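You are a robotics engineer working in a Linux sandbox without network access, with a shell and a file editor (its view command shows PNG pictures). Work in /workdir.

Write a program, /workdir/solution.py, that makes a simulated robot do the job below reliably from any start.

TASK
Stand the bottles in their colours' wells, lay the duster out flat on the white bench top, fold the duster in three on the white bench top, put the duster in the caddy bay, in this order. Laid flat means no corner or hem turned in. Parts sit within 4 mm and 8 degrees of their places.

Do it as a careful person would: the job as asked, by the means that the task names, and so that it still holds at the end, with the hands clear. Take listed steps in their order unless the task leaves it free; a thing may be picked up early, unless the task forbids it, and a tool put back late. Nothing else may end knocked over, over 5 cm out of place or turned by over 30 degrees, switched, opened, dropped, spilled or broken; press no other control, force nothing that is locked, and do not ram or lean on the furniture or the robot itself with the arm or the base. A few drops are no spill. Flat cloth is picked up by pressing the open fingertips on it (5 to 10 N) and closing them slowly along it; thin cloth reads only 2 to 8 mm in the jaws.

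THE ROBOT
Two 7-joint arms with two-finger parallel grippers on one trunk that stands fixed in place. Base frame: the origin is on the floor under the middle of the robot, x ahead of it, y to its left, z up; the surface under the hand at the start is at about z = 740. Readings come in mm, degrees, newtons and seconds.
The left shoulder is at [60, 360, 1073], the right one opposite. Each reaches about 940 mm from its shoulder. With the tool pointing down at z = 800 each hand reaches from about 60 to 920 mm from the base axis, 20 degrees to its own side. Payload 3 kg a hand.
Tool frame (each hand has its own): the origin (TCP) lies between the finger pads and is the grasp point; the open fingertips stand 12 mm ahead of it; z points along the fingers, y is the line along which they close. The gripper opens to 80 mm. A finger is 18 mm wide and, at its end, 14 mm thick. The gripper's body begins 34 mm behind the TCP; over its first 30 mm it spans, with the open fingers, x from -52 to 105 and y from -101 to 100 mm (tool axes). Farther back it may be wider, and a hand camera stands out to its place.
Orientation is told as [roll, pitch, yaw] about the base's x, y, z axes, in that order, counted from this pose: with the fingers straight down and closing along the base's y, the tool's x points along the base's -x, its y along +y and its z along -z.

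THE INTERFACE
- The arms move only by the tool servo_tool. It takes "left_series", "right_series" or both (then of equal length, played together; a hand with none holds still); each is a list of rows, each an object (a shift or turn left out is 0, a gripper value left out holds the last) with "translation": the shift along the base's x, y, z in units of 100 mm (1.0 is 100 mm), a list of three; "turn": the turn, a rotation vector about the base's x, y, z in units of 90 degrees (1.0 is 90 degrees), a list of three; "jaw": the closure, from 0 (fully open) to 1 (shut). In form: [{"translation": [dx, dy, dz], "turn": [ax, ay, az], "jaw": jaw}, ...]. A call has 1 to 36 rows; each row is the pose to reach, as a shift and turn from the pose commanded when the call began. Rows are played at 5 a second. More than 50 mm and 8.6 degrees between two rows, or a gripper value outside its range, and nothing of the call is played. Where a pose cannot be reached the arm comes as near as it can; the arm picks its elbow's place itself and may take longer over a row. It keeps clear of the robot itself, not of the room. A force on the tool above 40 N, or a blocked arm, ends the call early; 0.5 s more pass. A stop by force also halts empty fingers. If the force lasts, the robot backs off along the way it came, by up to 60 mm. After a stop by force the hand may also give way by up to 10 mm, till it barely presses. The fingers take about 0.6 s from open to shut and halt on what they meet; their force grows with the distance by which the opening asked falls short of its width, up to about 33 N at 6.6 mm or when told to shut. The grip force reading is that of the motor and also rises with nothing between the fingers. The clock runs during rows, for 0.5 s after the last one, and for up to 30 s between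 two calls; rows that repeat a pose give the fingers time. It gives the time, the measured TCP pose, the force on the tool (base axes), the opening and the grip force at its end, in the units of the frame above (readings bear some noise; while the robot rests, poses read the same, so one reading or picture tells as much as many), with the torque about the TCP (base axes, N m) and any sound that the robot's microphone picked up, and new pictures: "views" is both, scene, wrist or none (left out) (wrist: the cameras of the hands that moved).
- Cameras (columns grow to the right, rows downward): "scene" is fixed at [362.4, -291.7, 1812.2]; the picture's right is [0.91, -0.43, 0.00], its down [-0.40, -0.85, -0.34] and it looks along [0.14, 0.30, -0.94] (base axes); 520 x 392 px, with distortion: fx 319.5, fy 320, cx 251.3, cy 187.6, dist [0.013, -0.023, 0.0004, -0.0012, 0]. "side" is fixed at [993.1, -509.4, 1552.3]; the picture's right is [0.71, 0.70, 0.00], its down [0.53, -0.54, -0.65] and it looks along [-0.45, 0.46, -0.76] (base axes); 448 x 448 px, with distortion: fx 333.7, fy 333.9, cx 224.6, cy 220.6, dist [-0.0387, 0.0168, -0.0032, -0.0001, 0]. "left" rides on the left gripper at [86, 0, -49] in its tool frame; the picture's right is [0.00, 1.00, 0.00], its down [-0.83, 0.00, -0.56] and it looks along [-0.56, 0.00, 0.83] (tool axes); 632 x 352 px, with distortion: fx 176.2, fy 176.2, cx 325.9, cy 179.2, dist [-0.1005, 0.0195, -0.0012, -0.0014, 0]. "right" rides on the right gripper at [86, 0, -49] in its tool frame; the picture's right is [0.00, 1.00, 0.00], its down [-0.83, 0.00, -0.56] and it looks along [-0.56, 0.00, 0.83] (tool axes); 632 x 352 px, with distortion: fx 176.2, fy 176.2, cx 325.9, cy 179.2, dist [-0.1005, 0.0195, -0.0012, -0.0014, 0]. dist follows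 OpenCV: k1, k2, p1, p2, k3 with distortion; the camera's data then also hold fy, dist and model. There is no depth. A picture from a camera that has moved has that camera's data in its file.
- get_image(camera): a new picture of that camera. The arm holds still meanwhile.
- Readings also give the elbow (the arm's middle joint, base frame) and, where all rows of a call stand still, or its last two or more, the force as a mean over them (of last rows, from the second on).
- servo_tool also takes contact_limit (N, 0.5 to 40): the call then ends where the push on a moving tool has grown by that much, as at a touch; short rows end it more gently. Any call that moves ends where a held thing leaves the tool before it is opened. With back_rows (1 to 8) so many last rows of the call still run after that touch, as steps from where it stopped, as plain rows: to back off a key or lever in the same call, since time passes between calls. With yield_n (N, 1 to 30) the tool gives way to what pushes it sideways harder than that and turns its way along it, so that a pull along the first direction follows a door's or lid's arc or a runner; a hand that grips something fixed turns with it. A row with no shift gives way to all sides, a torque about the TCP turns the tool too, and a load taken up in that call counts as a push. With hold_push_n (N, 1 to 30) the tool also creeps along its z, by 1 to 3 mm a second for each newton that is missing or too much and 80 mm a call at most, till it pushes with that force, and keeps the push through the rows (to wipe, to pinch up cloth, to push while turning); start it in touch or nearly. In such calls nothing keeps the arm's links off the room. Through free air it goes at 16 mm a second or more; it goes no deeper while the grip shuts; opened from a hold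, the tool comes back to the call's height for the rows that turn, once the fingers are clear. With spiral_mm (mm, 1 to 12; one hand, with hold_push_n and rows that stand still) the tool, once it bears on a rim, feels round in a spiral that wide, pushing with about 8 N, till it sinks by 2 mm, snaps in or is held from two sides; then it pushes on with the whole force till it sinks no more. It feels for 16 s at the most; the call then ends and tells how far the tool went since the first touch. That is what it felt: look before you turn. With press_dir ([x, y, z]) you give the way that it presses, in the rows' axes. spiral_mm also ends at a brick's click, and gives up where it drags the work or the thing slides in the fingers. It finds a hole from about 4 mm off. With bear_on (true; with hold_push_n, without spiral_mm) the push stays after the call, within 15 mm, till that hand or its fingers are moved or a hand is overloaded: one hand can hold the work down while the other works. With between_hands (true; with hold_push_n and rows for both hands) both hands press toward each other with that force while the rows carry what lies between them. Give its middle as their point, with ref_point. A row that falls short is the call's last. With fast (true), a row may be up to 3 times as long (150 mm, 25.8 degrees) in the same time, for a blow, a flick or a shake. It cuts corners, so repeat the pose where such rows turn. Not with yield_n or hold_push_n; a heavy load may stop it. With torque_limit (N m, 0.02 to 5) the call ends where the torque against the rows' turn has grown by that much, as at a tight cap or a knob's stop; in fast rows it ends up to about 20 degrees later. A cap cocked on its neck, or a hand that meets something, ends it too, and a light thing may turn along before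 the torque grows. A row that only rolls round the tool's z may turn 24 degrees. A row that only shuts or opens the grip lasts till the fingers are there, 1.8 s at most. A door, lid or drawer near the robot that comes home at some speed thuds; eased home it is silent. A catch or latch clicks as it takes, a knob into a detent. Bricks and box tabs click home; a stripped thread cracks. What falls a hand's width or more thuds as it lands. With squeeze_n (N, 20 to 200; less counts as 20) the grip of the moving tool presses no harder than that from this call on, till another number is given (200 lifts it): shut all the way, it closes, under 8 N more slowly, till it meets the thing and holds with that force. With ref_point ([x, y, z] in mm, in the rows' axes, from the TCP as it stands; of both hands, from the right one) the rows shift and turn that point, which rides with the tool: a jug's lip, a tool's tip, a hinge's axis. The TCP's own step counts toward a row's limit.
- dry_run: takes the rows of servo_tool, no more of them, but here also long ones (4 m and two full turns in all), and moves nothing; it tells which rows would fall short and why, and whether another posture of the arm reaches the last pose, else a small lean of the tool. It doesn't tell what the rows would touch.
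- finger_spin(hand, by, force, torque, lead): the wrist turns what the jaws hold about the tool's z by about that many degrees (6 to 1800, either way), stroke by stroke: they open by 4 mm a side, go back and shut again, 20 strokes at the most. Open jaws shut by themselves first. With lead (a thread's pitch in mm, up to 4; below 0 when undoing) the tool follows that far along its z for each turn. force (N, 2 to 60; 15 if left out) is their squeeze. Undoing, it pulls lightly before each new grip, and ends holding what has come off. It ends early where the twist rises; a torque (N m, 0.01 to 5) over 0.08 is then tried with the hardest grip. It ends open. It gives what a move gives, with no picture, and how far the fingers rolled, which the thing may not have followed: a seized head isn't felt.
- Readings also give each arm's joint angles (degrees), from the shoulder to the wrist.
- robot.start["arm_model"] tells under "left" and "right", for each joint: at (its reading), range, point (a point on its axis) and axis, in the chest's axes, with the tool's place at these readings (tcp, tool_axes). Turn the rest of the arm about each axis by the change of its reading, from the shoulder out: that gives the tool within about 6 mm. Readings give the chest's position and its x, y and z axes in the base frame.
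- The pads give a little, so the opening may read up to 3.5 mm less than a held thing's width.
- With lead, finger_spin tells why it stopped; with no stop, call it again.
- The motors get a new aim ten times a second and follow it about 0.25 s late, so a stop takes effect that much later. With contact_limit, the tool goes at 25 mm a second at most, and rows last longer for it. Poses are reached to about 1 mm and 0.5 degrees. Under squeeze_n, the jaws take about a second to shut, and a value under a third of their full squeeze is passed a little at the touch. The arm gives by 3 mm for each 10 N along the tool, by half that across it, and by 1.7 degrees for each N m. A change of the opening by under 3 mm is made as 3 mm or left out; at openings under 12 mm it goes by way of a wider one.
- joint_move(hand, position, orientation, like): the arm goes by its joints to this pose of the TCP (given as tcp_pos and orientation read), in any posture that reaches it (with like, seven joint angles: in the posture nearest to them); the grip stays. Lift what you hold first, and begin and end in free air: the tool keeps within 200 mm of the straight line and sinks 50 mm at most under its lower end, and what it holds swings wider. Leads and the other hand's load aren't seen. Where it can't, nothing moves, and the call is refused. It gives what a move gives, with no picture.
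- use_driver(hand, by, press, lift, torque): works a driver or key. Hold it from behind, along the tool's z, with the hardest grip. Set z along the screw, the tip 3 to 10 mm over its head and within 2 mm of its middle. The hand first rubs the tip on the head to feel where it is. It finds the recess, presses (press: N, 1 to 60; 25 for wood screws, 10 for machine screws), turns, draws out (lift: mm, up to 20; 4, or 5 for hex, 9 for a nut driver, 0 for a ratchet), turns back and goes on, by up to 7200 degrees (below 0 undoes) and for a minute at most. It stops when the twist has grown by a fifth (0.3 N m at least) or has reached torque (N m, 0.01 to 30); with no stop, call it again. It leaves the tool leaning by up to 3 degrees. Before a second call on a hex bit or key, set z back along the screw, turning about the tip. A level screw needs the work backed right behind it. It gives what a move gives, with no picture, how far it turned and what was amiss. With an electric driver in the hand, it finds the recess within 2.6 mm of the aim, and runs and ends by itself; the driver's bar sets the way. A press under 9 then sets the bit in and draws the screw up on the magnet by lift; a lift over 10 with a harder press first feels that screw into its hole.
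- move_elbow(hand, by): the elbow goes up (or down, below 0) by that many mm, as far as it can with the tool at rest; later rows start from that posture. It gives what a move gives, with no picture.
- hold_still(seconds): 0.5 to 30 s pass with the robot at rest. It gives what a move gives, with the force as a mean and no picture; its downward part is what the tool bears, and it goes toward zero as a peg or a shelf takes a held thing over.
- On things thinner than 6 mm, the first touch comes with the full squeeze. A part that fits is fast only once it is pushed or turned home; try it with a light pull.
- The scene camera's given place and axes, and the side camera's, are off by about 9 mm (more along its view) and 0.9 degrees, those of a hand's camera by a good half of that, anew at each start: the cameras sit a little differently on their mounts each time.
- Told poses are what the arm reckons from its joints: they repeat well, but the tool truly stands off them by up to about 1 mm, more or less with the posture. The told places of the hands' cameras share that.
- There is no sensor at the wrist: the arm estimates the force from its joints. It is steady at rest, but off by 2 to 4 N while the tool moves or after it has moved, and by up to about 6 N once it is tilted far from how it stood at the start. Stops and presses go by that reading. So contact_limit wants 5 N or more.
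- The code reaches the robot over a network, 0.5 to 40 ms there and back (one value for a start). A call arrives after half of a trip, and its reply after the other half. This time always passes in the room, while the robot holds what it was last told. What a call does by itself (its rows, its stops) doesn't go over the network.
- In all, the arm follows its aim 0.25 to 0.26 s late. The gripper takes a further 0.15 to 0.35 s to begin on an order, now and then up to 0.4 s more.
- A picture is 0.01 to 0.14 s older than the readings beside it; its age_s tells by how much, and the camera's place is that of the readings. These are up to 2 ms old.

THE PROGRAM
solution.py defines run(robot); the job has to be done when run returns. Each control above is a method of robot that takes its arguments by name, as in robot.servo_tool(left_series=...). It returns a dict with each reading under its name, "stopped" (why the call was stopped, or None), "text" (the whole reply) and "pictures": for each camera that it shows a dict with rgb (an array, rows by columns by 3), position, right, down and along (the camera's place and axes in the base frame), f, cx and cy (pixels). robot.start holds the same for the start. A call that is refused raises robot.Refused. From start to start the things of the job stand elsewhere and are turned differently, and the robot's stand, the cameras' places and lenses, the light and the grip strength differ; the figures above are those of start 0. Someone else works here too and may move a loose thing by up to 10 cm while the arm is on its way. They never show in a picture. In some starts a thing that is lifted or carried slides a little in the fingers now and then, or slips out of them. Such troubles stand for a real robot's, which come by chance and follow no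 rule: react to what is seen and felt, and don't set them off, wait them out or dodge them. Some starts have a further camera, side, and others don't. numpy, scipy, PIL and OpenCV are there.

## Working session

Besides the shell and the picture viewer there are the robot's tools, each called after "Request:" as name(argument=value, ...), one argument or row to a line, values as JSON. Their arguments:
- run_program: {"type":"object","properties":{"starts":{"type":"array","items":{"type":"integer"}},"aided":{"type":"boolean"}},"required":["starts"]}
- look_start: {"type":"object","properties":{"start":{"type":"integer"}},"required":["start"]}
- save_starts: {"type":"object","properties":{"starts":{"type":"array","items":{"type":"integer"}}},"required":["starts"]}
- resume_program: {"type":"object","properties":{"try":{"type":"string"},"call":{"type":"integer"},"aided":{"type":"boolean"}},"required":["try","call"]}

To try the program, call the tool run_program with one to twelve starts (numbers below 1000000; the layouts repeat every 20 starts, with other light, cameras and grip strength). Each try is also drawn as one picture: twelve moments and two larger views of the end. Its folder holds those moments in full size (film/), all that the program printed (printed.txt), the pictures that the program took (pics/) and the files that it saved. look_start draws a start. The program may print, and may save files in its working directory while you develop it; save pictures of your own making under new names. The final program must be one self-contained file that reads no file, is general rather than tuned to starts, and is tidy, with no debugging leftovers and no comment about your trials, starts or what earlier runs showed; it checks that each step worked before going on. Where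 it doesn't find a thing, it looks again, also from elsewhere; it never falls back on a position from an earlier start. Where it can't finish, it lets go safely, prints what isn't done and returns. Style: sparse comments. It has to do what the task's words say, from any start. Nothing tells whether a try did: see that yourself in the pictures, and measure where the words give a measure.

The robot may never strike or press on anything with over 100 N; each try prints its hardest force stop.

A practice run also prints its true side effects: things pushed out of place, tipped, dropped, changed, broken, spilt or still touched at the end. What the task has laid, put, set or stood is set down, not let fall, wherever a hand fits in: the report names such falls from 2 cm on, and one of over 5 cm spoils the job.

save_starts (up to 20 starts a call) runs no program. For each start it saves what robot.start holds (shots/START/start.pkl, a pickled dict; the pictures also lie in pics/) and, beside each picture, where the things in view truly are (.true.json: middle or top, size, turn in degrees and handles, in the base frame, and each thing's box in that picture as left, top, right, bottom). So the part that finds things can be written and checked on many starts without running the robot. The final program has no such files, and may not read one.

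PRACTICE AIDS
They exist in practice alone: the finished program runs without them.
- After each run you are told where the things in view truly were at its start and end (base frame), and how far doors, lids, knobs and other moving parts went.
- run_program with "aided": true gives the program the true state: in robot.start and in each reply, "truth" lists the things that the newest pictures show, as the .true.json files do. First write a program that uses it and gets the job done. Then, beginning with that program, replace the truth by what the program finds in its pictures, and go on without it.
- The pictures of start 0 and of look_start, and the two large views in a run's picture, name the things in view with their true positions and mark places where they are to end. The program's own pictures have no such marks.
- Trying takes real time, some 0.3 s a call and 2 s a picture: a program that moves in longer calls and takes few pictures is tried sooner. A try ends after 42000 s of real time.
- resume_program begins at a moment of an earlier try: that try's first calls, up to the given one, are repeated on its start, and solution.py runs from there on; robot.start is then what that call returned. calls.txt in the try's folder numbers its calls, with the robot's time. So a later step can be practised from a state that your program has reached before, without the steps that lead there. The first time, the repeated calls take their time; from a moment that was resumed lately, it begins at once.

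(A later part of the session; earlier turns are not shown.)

Request:
run_program(
  starts=[97,99,60,61,62,63,64,65,66,67,68,69],
  aided=true,
)

```text
start 97: the program ran to its end; ended at 916 s after 715 calls; force stops 0; side effects: none; picture: runs/047_start97/film.png
truly, at the start (base frame, mm): glass cleaner bottle middle [484.0, 456.0, 818.0], turned -68.0 degrees; bath cleaner bottle middle [737.0, 263.0, 818.0], turned 115.0 degrees; wood polish bottle middle [624.0, 287.0, 818.0], turned 175.0 degrees; air freshener bottle middle [715.0, 359.0, 818.0], turned -178.0 degrees; duster middle [522.0, 130.0, 756.0], its own corners [[556.0, 141.0, 742.0], [620.0, 51.0, 742.0], [473.0, 20.0, 763.0], [423.0, 191.0, 742.0]], 45% lying open; white bench top top [695.0, -50.0, 740.0], turned -90.0 degrees; caddy bay top [525.0, -313.0, 744.0], turned -90.0 degrees; address label middle [485.0, 925.0, 815.0], turned -90.0 degrees; caddy middle [525.0, -350.0, 767.0], turned -90.0 degrees; caddy leaflet middle [849.0, -167.0, 873.0], turned -97.0 degrees; label feeder middle [511.0, 925.0, 777.0], turned -90.0 degrees
truly, at the end (base frame, mm): glass cleaner bottle middle [592.0, -330.0, 822.0], turned -104.0 degrees; bath cleaner bottle middle [533.0, -280.0, 822.0], turned 77.0 degrees; wood polish bottle middle [540.0, -125.0, 787.0], turned 85.0 degrees; air freshener bottle middle [415.0, -181.0, 822.0], turned -171.0 degrees; duster middle [522.0, 130.0, 756.0], its own corners [[556.0, 141.0, 742.0], [620.0, 51.0, 742.0], [473.0, 20.0, 763.0], [423.0, 191.0, 742.0]], 45% lying open; white bench top top [695.0, -50.0, 740.0], turned -90.0 degrees; caddy bay top [575.0, -171.0, 744.0], turned -130.0 degrees; caddy middle [551.0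, -200.0, 767.0], turned -130.0 degrees; caddy leaflet middle [850.0, -166.0, 873.0], turned -97.0 degrees
SLIP@26 !shift@26 SLIP@113 !shift@113 !shift@135 seated 169 ysI!IysIysIysI!I!uI
bay 188 yellow [-57.  51.] 787.0 74 az65 q0.84 e2 FAILED not in its well: yellow uRCysuCysuCysuCysuCysuCysuCysuCysuCysuCysuCysuCysuCysuCysuCysI
real 1026

start 99: the program ran to its end; ended at 679 s after 303 calls; force stops 0; side effects: none; picture: runs/047_start99/film.png
truly, at the start (base frame, mm): glass cleaner bottle middle [584.0, 275.0, 818.0], turned -162.0 degrees; bath cleaner bottle middle [512.0, 158.0, 818.0], turned -90.0 degrees; wood polish bottle middle [609.0, 151.0, 818.0], turned -92.0 degrees; air freshener bottle middle [386.0, 244.0, 818.0], turned -123.0 degrees; duster middle [388.0, 73.0, 756.0], its own corners [[420.0, 82.0, 742.0], [492.0, 2.0, 742.0], [363.0, -29.0, 750.0], [285.0, 121.0, 745.0]], 45% lying open; white bench top top [645.0, -100.0, 740.0], turned -90.0 degrees; caddy bay top [475.0, -363.0, 744.0], turned -90.0 degrees; caddy leaflet middle [794.0, -153.0, 873.0], turned -78.0 degrees; caddy middle [475.0, -400.0, 767.0], turned -90.0 degrees
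truly, at the end (base frame, mm): glass cleaner bottle middle [470.0, -109.0, 763.0], turned -120.0 degrees; bath cleaner bottle middle [514.0, -474.0, 822.0], turned -99.0 degrees; wood polish bottle middle [436.0, -474.0, 822.0], turned -92.0 degrees; air freshener bottle middle [358.0, -475.0, 822.0], turned -123.0 degrees; duster middle [388.0, 73.0, 756.0], its own corners [[420.0, 82.0, 742.0], [492.0, 2.0, 742.0], [363.0, -29.0, 750.0], [285.0, 121.0, 745.0]], 45% lying open; white bench top top [645.0, -100.0, 740.0], turned -90.0 degrees; caddy bay top [475.0, -363.0, 744.0], turned -90.0 degrees; caddy leaflet middle [794.0, -153.0, 873.0], turned -78.0 degrees; caddy middle [475.0, -400.0, 767.0], turned -90.0 degrees
seated 79 IIIysI
bay 98 blue [-68.  26.] 767.0 90 az152 q0.73 e2 SLIP@202 !shift@202 FAILED not in its well: blue uLuLuLuLuLuLuLu!uLuLuLuLuLuLuL
real 681

start 60: the program ran to its end; ended at 560 s after 449 calls; force stops 0; side effects: none; picture: runs/047_start60/film.png
truly, at the start (base frame, mm): glass cleaner bottle middle [425.0, 234.0, 818.0], turned 104.0 degrees; bath cleaner bottle middle [735.0, 175.0, 818.0], turned -13.0 degrees; wood polish bottle middle [765.0, 369.0, 818.0], turned 138.0 degrees; air freshener bottle middle [607.0, 210.0, 818.0], turned 55.0 degrees; duster middle [498.0, 61.0, 756.0], its own corners [[530.0, 73.0, 742.0], [598.0, -12.0, 742.0], [473.0, -46.0, 751.0], [394.0, 107.0, 746.0]], 44% lying open; white bench top top [745.0, -100.0, 740.0], turned -90.0 degrees; caddy bay top [575.0, -363.0, 744.0], turned -90.0 degrees; caddy middle [575.0, -400.0, 767.0], turned -90.0 degrees; caddy leaflet middle [902.0, 17.0, 873.0], turned -85.0 degrees
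truly, at the end (base frame, mm): glass cleaner bottle middle [559.0, -342.0, 767.0], turned 55.0 degrees; bath cleaner bottle middle [614.0, -473.0, 822.0], turned -9.0 degrees; wood polish bottle middle [537.0, -474.0, 822.0], turned 135.0 degrees; air freshener bottle middle [460.0, -474.0, 822.0], turned 57.0 degrees; duster middle [498.0, 61.0, 756.0], its own corners [[530.0, 73.0, 742.0], [598.0, -12.0, 742.0], [473.0, -46.0, 751.0], [394.0, 107.0, 746.0]], 44% lying open; white bench top top [745.0, -100.0, 740.0], turned -90.0 degrees; caddy bay top [575.0, -363.0, 744.0], turned -90.0 degrees; caddy middle [575.0, -400.0, 767.0], turned -90.0 degrees
seated 101 IysIysIysI
bay 120 blue [-97.  43.] 786.0 75 az98 q0.77 e9 FAILED not in its well: blue uRuRuRuRuRuRuRuRuRuRuRuRuRuRuCysI
real 725

start 61: the program ran to its end; ended at 886 s after 410 calls; force stops 0; side effects: none; picture: runs/047_start61/film.png
truly, at the start (base frame, mm): glass cleaner bottle middle [575.0, 196.0, 818.0], turned 151.0 degrees; bath cleaner bottle middle [477.0, 352.0, 818.0], turned 158.0 degrees; wood polish bottle middle [572.0, 358.0, 818.0], turned 162.0 degrees; air freshener bottle middle [667.0, 337.0, 818.0], turned 178.0 degrees; duster middle [403.0, 172.0, 755.0], its own corners [[428.0, 177.0, 742.0], [496.0, 93.0, 742.0], [377.0, 68.0, 742.0], [307.0, 194.0, 745.0]], 44% lying open; white bench top top [645.0, 0.0, 740.0], turned -90.0 degrees; caddy bay top [475.0, -263.0, 744.0], turned -90.0 degrees; caddy leaflet middle [865.0, 61.0, 873.0], turned -100.0 degrees; caddy middle [475.0, -300.0, 767.0], turned -90.0 degrees
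truly, at the end (base frame, mm): glass cleaner bottle middle [591.0, -372.0, 822.0], turned 151.0 degrees; bath cleaner bottle middle [515.0, -374.0, 822.0], turned 73.0 degrees; wood polish bottle middle [437.0, -373.0, 822.0], turned 160.0 degrees; air freshener bottle middle [358.0, -373.0, 822.0], turned 178.0 degrees; duster middle [403.0, 172.0, 755.0], its own corners [[428.0, 177.0, 742.0], [496.0, 93.0, 742.0], [377.0, 68.0, 742.0], [307.0, 194.0, 745.0]], 44% lying open; white bench top top [645.0, 0.0, 740.0], turned -90.0 degrees; caddy bay top [475.0, -262.0, 744.0], turned -90.0 degrees; caddy middle [475.0, -300.0, 767.0], turned -90.0 degrees
seated 108 IysIysIsIysI
bay 127 red [25. 32.] 767.0 90 az164 q0.87 e4 ok uLuLuLuLuLusI 105
wall 251 green [ 31. 150.] 818.0 0 az0 q0.87 e2 ok I 18
bay 289 blue [60. 36.] 822.0 0 az61 q0.80 e5 ok I 18
open 327 red [152. 307.] 764.0 90 az-130 q0.88 e5 SLIP@338 !shift@338 ok u!uLusysI 82
real 865

start 62: the program ran to its end; ended at 828 s after 386 calls; force stops 0; side effects: none; picture: runs/047_start62/film.png
truly, at the start (base frame, mm): glass cleaner bottle middle [462.0, 288.0, 818.0], turned -7.0 degrees; bath cleaner bottle middle [542.0, 171.0, 818.0], turned -104.0 degrees; wood polish bottle middle [417.0, 384.0, 818.0], turned 104.0 degrees; air freshener bottle middle [557.0, 301.0, 818.0], turned -166.0 degrees; duster middle [400.0, 155.0, 755.0], its own corners [[434.0, 161.0, 742.0], [492.0, 68.0, 742.0], [352.0, 41.0, 750.0], [299.0, 214.0, 749.0]], 48% lying open; white bench top top [595.0, -50.0, 740.0], turned -90.0 degrees; caddy bay top [425.0, -313.0, 744.0], turned -90.0 degrees; caddy leaflet middle [729.0, 11.0, 873.0], turned -87.0 degrees; caddy middle [425.0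, -350.0, 767.0], turned -90.0 degrees
truly, at the end (base frame, mm): glass cleaner bottle middle [541.0, -424.0, 822.0], turned -9.0 degrees; bath cleaner bottle middle [465.0, -423.0, 822.0], turned -102.0 degrees; wood polish bottle middle [388.0, -424.0, 822.0], turned -96.0 degrees; air freshener bottle middle [311.0, -424.0, 822.0], turned -135.0 degrees; duster middle [400.0, 155.0, 755.0], its own corners [[434.0, 161.0, 742.0], [492.0, 68.0, 742.0], [352.0, 41.0, 750.0], [299.0, 214.0, 749.0]], 48% lying open; white bench top top [595.0, -50.0, 740.0], turned -90.0 degrees; caddy bay top [426.0, -313.0, 744.0], turned -90.0 degrees; caddy middle [426.0, -350.0, 767.0], turned -90.0 degrees
seated 88 IIysIysI
bay 108 green [36. 16.] 767.0 90 az20 q0.89 e5 ok uCysuLusII 78
wall 205 blue [116. 192.] 818.0 0 az0 q0.83 e3 ok I 19
bay 243 yellow [104.  37.] 767.0 90 az51 q0.83 e6 ok uLusI 50
open 312 yellow [-48. 242.] 764.0 90 az-87 q0.86 e4 ok uLuLusI 73
real 831

start 63: the program ran to its end; ended at 774 s after 391 calls; force stops 0; side effects: none; picture: runs/047_start63/film.png
truly, at the start (base frame, mm): glass cleaner bottle middle [555.0, 366.0, 818.0], turned 119.0 degrees; bath cleaner bottle middle [463.0, 292.0, 818.0], turned 82.0 degrees; wood polish bottle middle [276.0, 349.0, 818.0], turned 154.0 degrees; air freshener bottle middle [640.0, 155.0, 818.0], turned -7.0 degrees; duster middle [385.0, 106.0, 755.0], its own corners [[400.0, 152.0, 742.0], [493.0, 65.0, 742.0], [396.0, -5.0, 759.0], [280.0, 101.0, 750.0]], 41% lying open; white bench top top [595.0, -100.0, 740.0], turned -90.0 degrees; caddy bay top [425.0, -363.0, 744.0], turned -90.0 degrees; caddy leaflet middle [768.0, -122.0, 873.0], turned -101.0 degrees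; caddy middle [425.0, -400.0, 767.0], turned -90.0 degrees
truly, at the end (base frame, mm): glass cleaner bottle middle [340.0, -363.0, 767.0], turned 50.0 degrees; bath cleaner bottle middle [463.0, -473.0, 822.0], turned 82.0 degrees; wood polish bottle middle [387.0, -473.0, 822.0], turned 154.0 degrees; air freshener bottle middle [308.0, -474.0, 822.0], turned -7.0 degrees; duster middle [385.0, 106.0, 755.0], its own corners [[400.0, 152.0, 742.0], [493.0, 65.0, 742.0], [396.0, -5.0, 759.0], [280.0, 101.0, 750.0]], 41% lying open; white bench top top [595.0, -100.0, 740.0], turned -90.0 degrees; caddy bay top [425.0, -362.0, 744.0], turned -90.0 degrees; caddy leaflet middle [768.0, -122.0, 873.0], turned -101.0 degrees; caddy middle [425.0, -400.0, 767.0], turned -90.0 degrees
seated 101 IysIysIysI
bay 120 blue [-85.  33.] 767.0 90 az143 q0.76 e6 !pick@129 !pick@147 !pick@165 !pick@183 !pick@201 !pick@219 !pick@237 !pick@255 !pick@274 !pick@292 !pick@310 !pick@328 !pick@346 !pick@364 !pick@382 FAILED not in its well: blue uCy!uCy!uCy!uCy!uCy!uCy!uCy!uCy!uCy!uCy!uCy!uCy!uCy!uCy!uCy!
real 823

start 64: the program ran to its end; ended at 802 s after 369 calls; force stops 0; side effects: none; picture: runs/047_start64/film.png
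truly, at the start (base frame, mm): glass cleaner bottle middle [560.0, 253.0, 818.0], turned 144.0 degrees; bath cleaner bottle middle [679.0, 150.0, 818.0], turned -29.0 degrees; wood polish bottle middle [772.0, 218.0, 818.0], turned 73.0 degrees; air freshener bottle middle [655.0, 430.0, 818.0], turned 36.0 degrees; duster middle [534.0, 66.0, 754.0], its own corners [[572.0, 70.0, 742.0], [622.0, -21.0, 742.0], [483.0, -46.0, 744.0], [437.0, 151.0, 742.0]], 49% lying open; white bench top top [745.0, -100.0, 740.0], turned -90.0 degrees; caddy bay top [575.0, -363.0, 744.0], turned -90.0 degrees; caddy middle [575.0, -400.0, 767.0], turned -90.0 degrees
truly, at the end (base frame, mm): glass cleaner bottle middle [691.0, -473.0, 822.0], turned 145.0 degrees; bath cleaner bottle middle [613.0, -473.0, 822.0], turned -29.0 degrees; wood polish bottle middle [574.0, -174.0, 763.0], turned 120.0 degrees; air freshener bottle middle [459.0, -473.0, 822.0], turned 36.0 degrees; duster middle [534.0, 66.0, 754.0], its own corners [[572.0, 70.0, 742.0], [622.0, -21.0, 742.0], [483.0, -46.0, 744.0], [437.0, 151.0, 742.0]], 49% lying open; white bench top top [745.0, -100.0, 740.0], turned -90.0 degrees; caddy bay top [575.0, -363.0, 744.0], turned -90.0 degrees; caddy middle [575.0, -400.0, 767.0], turned -90.0 degrees; caddy leaflet middle [923.0, -42.0, 873.0], turned -89.0 degrees
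seated 113 ysIysIysIysI
bay 135 yellow [122.  57.] 822.0 0 az0 q0.74 e8 ok I 18
wall 173 yellow [156. 262.] 764.0 90 az48 q0.88 e2 FAILED not in its well: yellow uLuLuLuLuLuLuLuLuLuLuLuLuLuLuL
real 771

start 65: the program ran to its end; ended at 881 s after 447 calls; force stops 0; side effects: none; picture: runs/047_start65/film.png
truly, at the start (base frame, mm): glass cleaner bottle middle [846.0, 174.0, 818.0], turned 12.0 degrees; bath cleaner bottle middle [736.0, 193.0, 818.0], turned -5.0 degrees; wood polish bottle middle [820.0, 306.0, 818.0], turned 50.0 degrees; air freshener bottle middle [554.0, 375.0, 818.0], turned 136.0 degrees; duster middle [498.0, 157.0, 755.0], its own corners [[524.0, 152.0, 742.0], [591.0, 76.0, 742.0], [441.0, 40.0, 742.0], [390.0, 212.0, 748.0]], 46% lying open; white bench top top [745.0, -50.0, 740.0], turned -90.0 degrees; caddy bay top [575.0, -313.0, 744.0], turned -90.0 degrees; caddy middle [575.0, -350.0, 767.0], turned -90.0 degrees
truly, at the end (base frame, mm): glass cleaner bottle middle [690.0, -423.0, 822.0], turned -51.0 degrees; bath cleaner bottle middle [615.0, -423.0, 822.0], turned -6.0 degrees; wood polish bottle middle [537.0, -423.0, 822.0], turned 49.0 degrees; air freshener bottle middle [459.0, -423.0, 822.0], turned 44.0 degrees; duster middle [498.0, 157.0, 755.0], its own corners [[524.0, 152.0, 742.0], [591.0, 76.0, 742.0], [441.0, 40.0, 742.0], [390.0, 212.0, 748.0]], 46% lying open; white bench top top [745.0, -50.0, 740.0], turned -90.0 degrees; caddy bay top [575.0, -313.0, 744.0], turned -90.0 degrees; caddy middle [575.0, -350.0, 767.0], turned -90.0 degrees
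seated 110 ysIysIysIysI
bay 129 blue [-25.  29.] 767.0 90 az140 q0.79 e3 ok uLuRusI 77
wall 225 green [-49. 273.] 764.0 90 az118 q0.90 e4 ok uLuRusI 80
bay 324 blue [57. 22.] 767.0 90 az27 q0.77 e4 ok uLuLuLuLusI 84
open 427 yellow [ 60. 447.] 818.0 0 az0 q0.83 e2 ok I 19
real 897

start 66: the program ran to its end; ended at 695 s after 316 calls; force stops 0; side effects: none; picture: runs/047_start66/film.png
truly, at the start (base frame, mm): glass cleaner bottle middle [374.0, 302.0, 818.0], turned -76.0 degrees; bath cleaner bottle middle [570.0, 158.0, 818.0], turned -136.0 degrees; wood polish bottle middle [755.0, 327.0, 818.0], turned -61.0 degrees; air freshener bottle middle [490.0, 305.0, 818.0], turned -178.0 degrees; duster middle [395.0, 160.0, 757.0], its own corners [[416.0, 168.0, 742.0], [485.0, 80.0, 742.0], [358.0, 66.0, 743.0], [295.0, 215.0, 748.0]], 43% lying open; white bench top top [645.0, -50.0, 740.0], turned -90.0 degrees; caddy bay top [475.0, -313.0, 744.0], turned -90.0 degrees; caddy middle [475.0, -350.0, 767.0], turned -90.0 degrees
truly, at the end (base frame, mm): glass cleaner bottle middle [591.0, -424.0, 822.0], turned -79.0 degrees; bath cleaner bottle middle [514.0, -424.0, 822.0], turned -135.0 degrees; wood polish bottle middle [538.0, -93.0, 763.0], turned 120.0 degrees; air freshener bottle middle [359.0, -424.0, 822.0], turned -174.0 degrees; duster middle [395.0, 160.0, 757.0], its own corners [[416.0, 168.0, 742.0], [485.0, 80.0, 742.0], [358.0, 66.0, 743.0], [295.0, 215.0, 748.0]], 43% lying open; white bench top top [645.0, -50.0, 740.0], turned -90.0 degrees; caddy bay top [475.0, -313.0, 744.0], turned -90.0 degrees; caddy middle [475.0, -350.0, 767.0], turned -90.0 degrees
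seated 87 IIysIysI
bay 107 yellow [91.  1.] 782.0 78 az-24 q0.87 e4 FAILED not in its well: yellow uCysuLuLuLuLuLuLuLuLuLuLuLuLuLuLI
real 720

start 67: the program ran to its end; ended at 1404 s after 653 calls; force stops 0; side effects: none; picture: runs/047_start67/film.png
truly, at the start (base frame, mm): glass cleaner bottle middle [438.0, 410.0, 818.0], turned -13.0 degrees; bath cleaner bottle middle [643.0, 189.0, 818.0], turned -6.0 degrees; wood polish bottle middle [559.0, 279.0, 818.0], turned 169.0 degrees; air freshener bottle middle [523.0, 370.0, 818.0], turned 148.0 degrees; duster middle [409.0, 160.0, 755.0], its own corners [[436.0, 164.0, 742.0], [506.0, 81.0, 742.0], [346.0, 51.0, 742.0], [302.0, 247.0, 742.0]], 49% lying open; white bench top top [645.0, 0.0, 740.0], turned -90.0 degrees; caddy bay top [475.0, -263.0, 744.0], turned -90.0 degrees; caddy middle [475.0, -300.0, 767.0], turned -90.0 degrees; caddy leaflet middle [847.0, 65.0, 873.0], turned -102.0 degrees
truly, at the end (base frame, mm): glass cleaner bottle middle [591.0, -373.0, 822.0], turned 133.0 degrees; bath cleaner bottle middle [514.0, -372.0, 822.0], turned -5.0 degrees; wood polish bottle middle [438.0, -373.0, 822.0], turned 169.0 degrees; air freshener bottle middle [359.0, -374.0, 822.0], turned -57.0 degrees; duster middle [409.0, 161.0, 755.0], its own corners [[436.0, 164.0, 742.0], [504.0, 84.0, 742.0], [343.0, 50.0, 742.0], [302.0, 247.0, 742.0]], 49% lying open; white bench top top [645.0, 0.0, 740.0], turned -90.0 degrees; caddy bay top [475.0, -262.0, 744.0], turned -90.0 degrees; caddy middle [475.0, -300.0, 767.0], turned -90.0 degrees
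SLIP@89 !standing@94 SLIP@111 !shift@111 seated 154 ysIysIysIys!u!usI
bay 173 blue [42. 12.] 767.0 90 az12 q0.76 e3 SLIP@198 !shift@198 SLIP@244 !shift@244 ok uCysu!uLuLu!uLuLusII 149
wall 341 green [204. 197.] 763.0 90 az-57 q0.92 e1 SLIP@398 !shift@398 ok uRuLusI!I 84
bay 444 green [54. 15.] 767.0 90 az17 q0.89 e3 SLIP@492 !shift@492 ok uCysuLuLu!IIsI 97
open 560 green [ 18. 272.] 764.0 90 az-122 q0.90 e3 SLIP@595 !shift@595 SLIP@624 !shift@624 ok uLuLu!usI!I 91
real 1345

start 68: the program ran to its end; ended at 831 s after 374 calls; force stops 0; side effects: none; picture: runs/047_start68/film.png
truly, at the start (base frame, mm): glass cleaner bottle middle [546.0, 293.0, 818.0], turned -12.0 degrees; bath cleaner bottle middle [801.0, 349.0, 818.0], turned -156.0 degrees; wood polish bottle middle [567.0, 383.0, 818.0], turned 20.0 degrees; air freshener bottle middle [678.0, 252.0, 818.0], turned 51.0 degrees; duster middle [573.0, 108.0, 755.0], its own corners [[589.0, 142.0, 742.0], [671.0, 48.0, 742.0], [567.0, -18.0, 742.0], [459.0, 121.0, 748.0]], 44% lying open; white bench top top [795.0, -100.0, 740.0], turned -90.0 degrees; caddy bay top [625.0, -363.0, 744.0], turned -90.0 degrees; caddy middle [625.0, -400.0, 767.0], turned -90.0 degrees; address label middle [585.0, 875.0, 815.0], turned -90.0 degrees; label feeder middle [611.0, 875.0, 777.0], turned -90.0 degrees
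truly, at the end (base frame, mm): glass cleaner bottle middle [741.0, -473.0, 822.0], turned -9.0 degrees; bath cleaner bottle middle [663.0, -472.0, 822.0], turned -154.0 degrees; wood polish bottle middle [575.0, -178.0, 763.0], turned 120.0 degrees; air freshener bottle middle [509.0, -473.0, 822.0], turned 51.0 degrees; duster middle [573.0, 108.0, 755.0], its own corners [[589.0, 142.0, 742.0], [671.0, 48.0, 742.0], [567.0, -18.0, 742.0], [459.0, 121.0, 748.0]], 44% lying open; white bench top top [795.0, -100.0, 740.0], turned -90.0 degrees; caddy bay top [625.0, -362.0, 744.0], turned -90.0 degrees; caddy middle [625.0, -400.0, 767.0], turned -90.0 degrees
!shift@75 seated 135 ysIysIysI!IysIsI
bay 156 yellow [115.  41.] 782.0 78 az60 q0.87 e4 SLIP@169 !shift@169 SLIP@234 !shift@234 FAILED not in its well: yellow u!uLuLuLu!uLuLuLuLuLuLuLuLuLuL
real 802

start 69: the program ran to its end; ended at 973 s after 454 calls; force stops 0; side effects: none; picture: runs/047_start69/film.png
truly, at the start (base frame, mm): glass cleaner bottle middle [586.0, -53.0, 818.0], turned -8.0 degrees; bath cleaner bottle middle [655.0, 85.0, 818.0], turned -100.0 degrees; wood polish bottle middle [423.0, 304.0, 818.0], turned 22.0 degrees; air freshener bottle middle [597.0, 226.0, 818.0], turned -107.0 degrees; duster middle [386.0, 21.0, 756.0], its own corners [[416.0, 23.0, 745.0], [482.0, -56.0, 742.0], [348.0, -88.0, 742.0], [286.0, 74.0, 748.0]], 45% lying open; white bench top top [645.0, -150.0, 740.0], turned -90.0 degrees; caddy bay top [475.0, -413.0, 744.0], turned -90.0 degrees; caddy middle [475.0, -450.0, 767.0], turned -90.0 degrees; caddy leaflet middle [846.0, -229.0, 873.0], turned -90.0 degrees
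truly, at the end (base frame, mm): glass cleaner bottle middle [591.0, -523.0, 822.0], turned -8.0 degrees; bath cleaner bottle middle [515.0, -523.0, 822.0], turned -63.0 degrees; wood polish bottle middle [437.0, -524.0, 822.0], turned 151.0 degrees; air freshener bottle middle [359.0, -523.0, 822.0], turned -166.0 degrees; duster middle [386.0, 21.0, 756.0], its own corners [[416.0, 23.0, 745.0], [482.0, -56.0, 742.0], [348.0, -88.0, 742.0], [286.0, 74.0, 748.0]], 45% lying open; white bench top top [645.0, -150.0, 740.0], turned -90.0 degrees; caddy bay top [475.0, -413.0, 744.0], turned -90.0 degrees; caddy middle [475.0, -450.0, 767.0], turned -90.0 degrees
SLIP@40 !shift@40 seated 91 III!IysI
SLIP@99 ok I 19
wall 145 yellow [165. 229.] 763.0 90 az56 q0.88 e8 ok uLuRLuLuRuLusI 121
bay 285 green [45. 59.] 789.0 73 az99 q0.85 e7 ok uLuLuLusI 72
open 376 red [219. 380.] 764.0 90 az-68 q0.89 e6 SLIP@410 !shift@410 SLIP@411 ok uRuLu!usI 77
real 968
```

```bash
cd /workdir; wc -l src/*.py; cat build.sh; cat bl.sh; cat src/e_bottles.py
```

```text
   186 src/a_motion.py
   428 src/b_vision.py
   156 src/base0.py
   120 src/c_cloth.py
   128 src/d_bench.py
    92 src/debug.py
   369 src/e_bottles.py
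    13 src/exp.py
   370 src/f_duster.py
    12 src/run_all.py
    10 src/run_bottles.py
    57 src/run_drop.py
    55 src/run_x.py
    16 src/z_run.py
  2012 total
#!/bin/bash
cd /workdir; cat src/[a-z]_*.py > solution.py
for f in "$@"; do cat src/$f.py >> solution.py; done
python -m pyflakes solution.py 2>/dev/null | head; python -c "import ast;ast.parse(open('solution.py').read())"; wc -l solution.py
#!/bin/bash
# bl.sh run from to
awk "/^ *#$2 /,/^ *#$3 /" runs/$1/log.txt | grep -v -e fit_well -e find_leaflet -e ' l[0-9]* \[.* r[0-9]* \[' -e 'fitted\[\[V[0-9]*l,V[0-9]*r' -e 'TRUE duster' -e 'route' -e free_spot -e 'follow\[' -e 'dry {}' | sed 's/^ *//; s/  */ /g; s/\[ /[/g; s/\. / /g; s/\.\]/]/g; s/\.0,/,/g; s/\.0\]/]/g; s/-0\b/0/g; s/ t=[0-9.]*//; s/the force on the tool//; s/; the commanded.*//; s/\(\[V[0-9]*[lr]\),[^]]*\]/\1..]/' | cut -c1-190


class BottleWork:
    """Takes the bottles by their caps and stands them in their wells."""

    def __init__(self, arms, bench):
        self.arms, self.bench = arms, bench

    def seated(self, colour):
        bottle = self.bench.bottles[colour]
        return bool(bottle and bottle.upright() and bottle.at(0)[2] < CADDY_FLOOR + 12
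                    and np.linalg.norm(bottle.at(40)[:2] - self.bench.caddy.well(colour)) < 14)

    def run(self):
        bench, tries = self.bench, dict.fromkeys(HUES, 0)
        while waiting := [colour for colour in HUES if not self.seated(colour) and tries[colour] < 15]:
            seen = [bench.bottles[colour] for colour in waiting if bench.bottles[colour]]
            if len(seen) < len(waiting):
                lost = next(colour for colour in waiting if not bench.bottles[colour])
                tries[lost] += 5
                bench.survey(60 if tries[lost] % 2 else -50)
                continue
            bottle = min(seen, key=lambda b: (b.upright(), np.linalg.norm(b.cap[:2] - SHOULDER['right'])))
            tries[bottle.colour] += 1
            try:
                self.advance(bottle)
                if not all(map(self.seated, HUES)):
                    continue
            except Retry:
                self.let_go()
            bench.survey()
        if waiting := [colour for colour in HUES if not self.seated(colour)]:
            raise Failed('not in its well: ' + ', '.join(waiting))

    def advance(self, bottle):
        """Brings a bottle one step on: onto its foot, within the right hand's reach, or into its well."""
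        arms, bench, colour = self.arms, self.bench, bottle.colour
        if not bottle.upright():
            return self.stand_up(bottle)
        well, yaw = bench.caddy.well(colour), self.free_yaw(bottle)
        if np.linalg.norm(bottle.cap[:2] - SHOULDER['right']) < 765:
            arms.ready('right')
            for pitch in (0, 8, 16, -12, 24):
                over_well = [pose(well, z, 0, pitch) for z in (HOVER_Z + 20, CADDY_FLOOR + CAP_HEIGHT)]
                if arms.reaches({'right': self.approach('right', bottle.cap, yaw, pitch) + over_well}):
                    if self.pick('right', bottle, yaw, pitch):
                        self.insert(colour)
                    return None
        return self.relay(bottle, bench.free_spot(bottle.cap[:2], 75, HANDS, colour, reach=700))

    def relay(self, bottle, spot):
        yaw = self.free_yaw(bottle)
        for hand in nearest_hands(bottle.cap):
            self.arms.ready(hand)
            for pitch in (0, -12, 12, -24, 24, -36):
                ends = [pose(xy, bottle.cap[2], yaw, pitch) for xy in (bottle.cap, spot)]
                if self.arms.reaches({hand: self.approach(hand, bottle.cap, yaw, pitch) + ends}):
                    if self.pick(hand, bottle, yaw, pitch):
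                        self.set_down(hand, self.carry(hand, bottle.colour, spot, yaw))
                    return
        raise Retry

    def free_yaw(self, bottle):
        def room(yaw):
            fingers = bottle.cap[:2] + np.outer((-45, 45), toward(yaw + 90))
            return min(20, self.bench.finger_room(fingers, bottle.cap[2], bottle.colour))
        return max((0, 30, -30, 60, -60), key=room)

    def approach(self, hand, xy, yaw, pitch):
        """Waypoints to a place over the bottles; long ways lead past the leaflet on the robot's side."""
        here, goal = self.arms.pose(hand), pose(xy, HOVER_Z, yaw, pitch)
        way = [self.arms.raised(hand, max(here[2], HOVER_Z))]
        if abs(goal[1] - here[1]) > 250:
            x = min(goal[0], self.bench.edge + 380)
            way.append(pose((x, goal[1] - 30 * np.sign(goal[1] - here[1])), HOVER_Z + 15, yaw, pitch))
        return way + [goal]

    def pick(self, hand, bottle, yaw, pitch):
        """Grips the cap; tells whether it did, or found that the bottle stands elsewhere by now."""
        arms, bench, colour = self.arms, self.bench, bottle.colour
        views = bench.look({hand: self.approach(hand, bottle.cap, yaw, pitch)}, opening=64)
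        self.track(views)
        seen = bench.bottles[colour] = self.standing(bench.bottles[colour], views)
        if np.linalg.norm(seen.cap[:2] - bottle.cap[:2]) > 12:
            return False
        grip = pose(seen.cap, seen.cap[2], yaw, pitch)
        arms.move({hand: grip + 43 * UP})
        if not arms.move({hand: grip}, step=5, contact_limit=8, rest=1, views='wrist'):
            raise Retry
        seen = self.standing(seen, [bench.view(hand)])
        if np.linalg.norm(seen.cap - grip[:3]) > 12:
            raise Retry
        if np.linalg.norm(seen.cap - arms.pose(hand)[:3]) > 1.5:
            arms.move({hand: pose(seen.cap, seen.cap[2], yaw, pitch)}, step=5)
        self.grip(hand)
        return True

    def standing(self, bottle, views):
        """The bottle as these views show it: flat on its foot, or else leaning."""
        seen = Bottle(bottle.colour, at_height(bottle.cap, self.bench.floor(bottle.cap) + CAP_HEIGHT)).fitted(views, STANDING)
        if seen.quality < 0.5:
            seen = bottle.fitted(views, LYING)
        if seen.quality < 0.5:
            raise Retry
        return seen

    def track(self, views):
        """Looks for the standing bottles that aren't in these views where they were."""
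        for colour, bottle in self.bench.bottles.items():
            if bottle and bottle.upright() and not self.seated(colour):
                if bottle.fitted(views, STANDING, (1,)).quality < 0.5:
                    found = find_bottle(views, colour, Grid(bottle.cap[:2] - 150, bottle.cap[:2] + 150, 3.0))
                    if found and found.quality > 0.7:
                        self.bench.bottles[colour] = found

    def grip(self, hand, width=27, leeway=7):
        self.arms.stay([hand], opening=0, squeeze_n=200)
        if abs(self.arms.width(hand) - width) > leeway:
            raise Retry

    def shift(self, hand, way, **options):
        if not self.arms.move({hand: way}, **options) or self.arms.width(hand) < 18:
            raise Retry

    def carry(self, hand, colour, goal, yaw):
        """Carries the held bottle as low as the things in its way allow; gives it as it then hangs."""
        here = self.arms.pose(hand)
        for lift in (16, 72, 180):
            way = self.bench.route(hand, here[:2], goal, self.bench.clearance(lift, colour))
            if way is not None and (lift > 60 or self.bench.caddy.distance(here[:2]) > 0):
                break
        else:
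            way = [here, goal]
        z = BENCH + CAP_HEIGHT + lift
        poses = [pose(here, z, *here[3:])] + [pose(xy, z, yaw, here[4]) for xy in way[1:]]
        self.shift(hand, poses, step=[20] + [32] * (len(way) - 1), rest=1, views='wrist')
        return self.in_hand(hand, colour)

    def in_hand(self, hand, colour):
        views, expected = [self.bench.view(hand)], Bottle(colour, self.arms.pose(hand)[:3])
        held = expected.fitted(views, (4, 4, 10, 10, 10), (5, 3, 2, 1))
        if held.quality < 0.5:
            raise Retry
        return held if held.lean() > 2 else expected.fitted(views, (3, 3, 8, 0, 0))

    def has_slid(self, hand, held):
        return held.lean() > 3 or (np.abs(held.cap - self.arms.pose(hand)[:3]) > (4, 4, 7)).any()

    def standing_pose(self, hand, held, foot):
        """The hand's pose in which the bottle that it holds stands upright on that foot."""
        here = self.arms.pose(hand)
        righting = Rotation.align_vectors([(0, 0, 1)], [held.axis])[0]
        yaw, pitch, roll = (righting * Rotation.from_euler('ZYX', here[3:], degrees=True)).as_euler('ZYX', degrees=True)
        return np.r_[foot + righting.apply(here[:3] - held.at(0)), wrist_yaw(hand, yaw), pitch, roll]

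    def set_down(self, hand, held):
        foot = at_height(held.cap, BENCH)
        goal = self.standing_pose(hand, held, foot)
        self.shift(hand, goal + 7 * UP, step=20)
        self.arms.move({hand: goal - 10 * UP}, step=1.5, contact_limit=5)
        self.release(hand)
        self.bench.bottles[held.colour] = Bottle(held.colour, foot + (0, 0, CAP_HEIGHT))

    def release(self, hand):
        arms = self.arms
        arms.stay([hand], opening=min(max(arms.width(hand) + 22, 54), 80))
        arms.move({hand: self.retreat(arms.pose(hand))}, step=25, rest=1)

    @staticmethod
    def retreat(place):
        back = place - np.r_[45 * tool_axes(place)[:, 2], 0, 0, 0]
        return [back, pose(back, max(back[2], HOVER_Z + 10), *place[3:])]

    def let_go(self):
        """Lowers whatever is held till it bears, and takes the hands off it."""
        arms = self.arms
        for hand in HANDS:
            if 8 < arms.width(hand) < 52:
                arms.move({hand: arms.raised(hand, BENCH + 22)}, step=2.5, contact_limit=5)
            if arms.pose(hand)[2] < TRAVEL_Z - 20:
                self.release(hand)

    def insert(self, colour):
        arms, bench, caddy, hand = self.arms, self.bench, self.bench.caddy, 'right'
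        beside = bench.free_spot(caddy.place((caddy.wells[colour][0], CADDY_HALF[1] + 55)), 50, [hand], colour)
        if caddy.distance(arms.pose(hand)) > caddy.distance(beside) + 20:
            held = self.carry(hand, colour, beside, 0)
            if self.has_slid(hand, held):
                return self.set_down(hand, held)
        for _ in range(3):
            held = self.carry(hand, colour, caddy.place(caddy.wells[colour] + (0, 85)), 0)
            views = [bench.view(hand)]
            well = fit_well(views, colour, caddy.well(colour))
            if well is None:
                caddy.follow(views)
                continue
            caddy.middle = caddy.middle + well - caddy.well(colour)
            goal, depth = self.standing_pose(hand, held, at_height(well, CADDY_FLOOR)), CADDY_TOP - CADDY_FLOOR
            over = goal + (depth + 14) * UP
            self.shift(hand, [pose(held.cap, *over[2:]), over, over - 7 * UP], step=30)
            arms.move({hand: [goal + rise * UP for rise in (depth + 3, depth - 8, 10, -9)]},
                      step=(4, 2, 5, 1.6), contact_limit=7)
            if arms.width(hand) < 18:
                raise Retry
            if arms.pose(hand)[2] < goal[2] + 9:
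                self.release(hand)
                bench.bottles[colour] = bench.home(colour)
                if not stands_in_well([bench.view(hand)], bench.home(colour)):
                    raise Retry
                return None
            self.shift(hand, over, step=15)
        self.set_down(hand, self.carry(hand, colour, beside, 0))
        raise Retry

    def stand_up(self, bottle):
        """Swings a fallen bottle up by its cap; where there is no room for that, it is laid elsewhere first."""
        arms, bench = self.arms, self.bench
        hand = nearest_hands(bottle.at(70))[0]
        arms.ready(hand)
        bottle = bench.bottles[bottle.colour] = self.lying(hand, bottle)
        if bottle.upright():
            return
        if not self.can_swing(hand, bottle):
            self.make_room(hand, bottle)
            return
        over, near, grip, *arc = self.swing(hand, bottle)
        bottle = bottle.fitted(bench.look({hand: [over, near]}, opening=64), LEVEL)
        over, near, grip, *arc = self.swing(hand, bottle)
        if bottle.quality < 0.5 or not arms.move({hand: [near, grip]}, step=5, contact_limit=10):
            raise Retry
        self.grip(hand)
        self.shift(hand, arc, step=20, rest=1, views='wrist')
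        self.set_down(hand, self.in_hand(hand, bottle.colour))
        arms.park(hand)

    def lying(self, hand, bottle):
        """The fallen bottle as two looks from above its axis show it."""
        bench, middle, yaw = self.bench, bottle.at(70)[:2], (heading(bottle.axis) + 90) % 180 - 90
        views = [bench.look({hand: self.approach(hand, middle + run * toward(yaw), yaw, 5)}, opening=76)[0] for run in (0, 80)]
        seen = bottle.fitted(views, LYING)
        if seen.quality < 0.6:
            seen = find_bottle(views, bottle.colour, Grid(middle - 220, middle + 220, 3.0)) or seen
        if seen.quality < 0.4:
            raise Retry
        level = bench.floor(seen.at(70)) + BOTTLE_RADIUS
        if max(seen.at(0)[2], seen.cap[2]) > level + 8:
            return seen
        return type(seen)(seen.colour, at_height(seen.cap, level), at_height(seen.axis, 0)).fitted(views, LEVEL)

    @staticmethod
    def swing(hand, bottle):
        yaw, along = wrist_yaw(hand, heading(bottle.axis)), unit(bottle.axis[:2])
        length = CAP_HEIGHT + 4
        way = [pose(bottle.at(length), z, yaw, 35) for z in (HOVER_Z, BENCH + 80, BENCH + BOTTLE_RADIUS + 1)]
        for angle in range(0, 91, 15):
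            cos, sin = toward(angle)
            way.append(pose(bottle.at(0)[:2] + along * length * cos,
                            BENCH + 12 + length * sin + BOTTLE_RADIUS * cos, yaw, 35 - angle))
        return way

    def swing_room(self, colour, feet, along):
        """The room that is left round bottle and hand in a swing from each of these feet."""
        rooms = [feet[..., 0] + min(150 * along[0], 0) - self.bench.edge - 40]
        for lift, needs in ((0, {0: 40, 80: 70, 170: 95}), (70, {-90: 80, 0: 105, 100: 105, 260: 50})):
            free = self.bench.obstacles(lift, colour)
            rooms += [WORKSPACE.read(free, feet + height * along) - need for height, need in needs.items()]
        return np.min(rooms, 0)

    def can_swing(self, hand, bottle):
        way = self.swing(hand, bottle)
        return (max(bottle.at(0)[2], bottle.cap[2]) < BENCH + 30
                and self.swing_room(bottle.colour, bottle.at(0)[:2], unit(bottle.axis[:2])) > 0
                and self.arms.reaches({hand: way + self.retreat(way[-1])}))

    def open_places(self, hand, bottle):
        """Places where the bottle could be swung up, the best first."""
        feet, places = WORKSPACE.xy[self.bench.caddy.local(WORKSPACE.xy)[..., 1] > CADDY_HALF[1]], []
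        for along in toward(np.arange(-120, 121, 30)).T:
            radius = np.linalg.norm(feet + 70 * along - SHOULDER[hand], axis=1)
            cost = (np.abs(radius - 540) + 0.3 * np.linalg.norm(feet - bottle.at(0)[:2], axis=1)
                    + 30 * np.maximum(25 - self.swing_room(bottle.colour, feet, along), 0))
            cap = at_height(feet[cost.argmin()] + CAP_HEIGHT * along, BENCH + BOTTLE_RADIUS)
            places.append((cost.min(), Bottle(bottle.colour, cap, (*along, 0))))
        return (place for _, place in sorted(places, key=lambda entry: entry[0]) if self.can_swing(hand, place))

    def holds(self, hand, bottle, sign):
        """Grips from above on a fallen bottle, along or against its axis, with nothing else in the jaws."""
        bench, side, rise = self.bench, across(unit(bottle.axis[:2])), 90 - bottle.lean()
        gaps, parts = itertools.product((14, 5), repeat=2), ((70, 44.5), (90, 44.5), (40, 44.5), (135, 27))
        for (left, right), (height, width) in itertools.product(gaps, parts):
            xy, z = bottle.at(height)[:2] + (left - right) / 2 * side, bottle.at(height)[2] + width / 8
            grip, opening = pose(xy, z, wrist_yaw(hand, heading(sign * bottle.axis)), -sign * rise / 2), width + left + right
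            reach = (opening / 2 + 14 + max(CADDY_TOP - z - 13, 0)) * side
            jaws = np.linspace(xy - reach, xy + reach, 40)[:, None] + np.outer((-9, 9), across(side))
            if sign * rise > -25 and bench.finger_room(jaws, z - 12, bottle.colour) > 2 and bench.off_leaflet(grip):
                yield Hold(grip, opening, height, width)

    def crowding(self, colour, *places):
        area = np.concatenate([under_hand(place) for place in places])
        return [other for other in self.bench.others(colour) if other.upright() and other.distance(area).min() < 8]

    def make_room(self, hand, bottle):
        """Lays a fallen bottle in the open, or else takes a bottle that hinders this out of the way, or rolls it free."""
        colour, hindering, grippable = bottle.colour, [], False
        for sign in sorted((1, -1), key=lambda sign: -sign * bottle.axis[:2] @ toward(MIDDLE_YAW[hand] / 2)):
            hold = min(self.holds(hand, bottle, sign), key=lambda hold: len(self.crowding(colour, hold.pose)), default=None)
            if hold and self.arms.reaches({hand: [hold.pose + 170 * UP, hold.pose]}):
                if crowd := self.crowding(colour, hold.pose):
                    hindering.append(crowd)
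                elif any(self.lay_at(hand, bottle, place, hold, sign) for place in self.open_places(hand, bottle)):
                    return
                else:
                    grippable = True
        if grippable:
            hindering = [[other] for other in self.bench.others(colour) if other.upright() and not self.seated(other.colour)]
        if hindering:
            self.clear_away(min(hindering, key=len)[0], bottle)
        else:
            self.roll(hand, bottle)

    def clear_away(self, other, fallen):
        bench = self.bench
        if self.seated(other.colour) or bench.caddy.distance(fallen.at(70)) < 30:
            self.relay(other, bench.free_spot((bench.edge + 340, 150), 70, HANDS, other.colour))
        else:
            self.advance(other)

    def lay_at(self, hand, bottle, place, hold, sign):
        """Lifts a fallen bottle as it lies to another place; tells whether the arm could reach both."""
        arms, grip = self.arms, hold.pose
        goal = pose(place.at(hold.height), place.cap[2] + 4, wrist_yaw(hand, heading(sign * place.axis)), -grip[4])
        over, beyond = (pose(end, HOVER_Z + 10, *end[3:]) for end in (grip, goal))
        if not arms.reaches({hand: [over, grip, over, beyond, goal]}):
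            return False
        arms.move({hand: over}, opening=hold.opening)
        arms.move({hand: [grip + 50 * UP, grip]}, step=(5, 2.5), contact_limit=10)
        if arms.pose(hand)[2] > grip[2] + 4:
            arms.move({hand: over}, step=20)
            self.roll(hand, bottle)
            return True
        self.grip(hand, hold.width, 2.5)
        self.shift(hand, [over, beyond, goal + 30 * UP], step=(15, 30, 20))
        arms.move({hand: goal - 8 * UP}, step=2, contact_limit=6)
        self.release(hand)
        self.bench.bottles[bottle.colour] = place
        return True

    def roll(self, hand, bottle):
        """Rolls a fallen bottle a little way off what it lies against, under the shut fingertips."""
        arms, bench, colour, middle = self.arms, self.bench, bottle.colour, bottle.at(60)

        def room(side):
            xy = np.array([bottle.at(height)[:2] + 15 * side for height in (5, 55, 105)])
            return min(bench.finger_room(xy, BENCH, colour), WORKSPACE.read(bench.clearance(200), xy).min() - 30)

        side = max((across(unit(sign * bottle.axis[:2])) for sign in (1, -1)), key=room)
        top, stroke = middle[2] + BOTTLE_RADIUS / np.linalg.norm(bottle.axis[:2]), pose(36 * side, 0)
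        touches = [pose(middle[:2] - 3 * side, top + 22, yaw) for yaw in sorted(range(-90, 91, 15), key=abs)]
        for touch in sorted(filter(bench.off_leaflet, touches), key=lambda p: len(self.crowding(colour, p, p + stroke))):
            over = pose(touch, HOVER_Z + 10, touch[3])
            if arms.reaches({hand: [over, touch]}):
                if crowd := self.crowding(colour, touch, touch + stroke):
                    return self.clear_away(crowd[0], bottle)
                arms.move({hand: [over, touch + 20 * UP, touch]}, opening=0, step=(45, 15, 5))
                arms.bear_down([hand], 6)
                arms.move({hand: arms.pose(hand) + stroke}, step=3, hold_push_n=6, contact_limit=14)
                arms.move({hand: arms.raised(hand, over[2])}, step=20, rest=5)
                return None
        raise Retry
```

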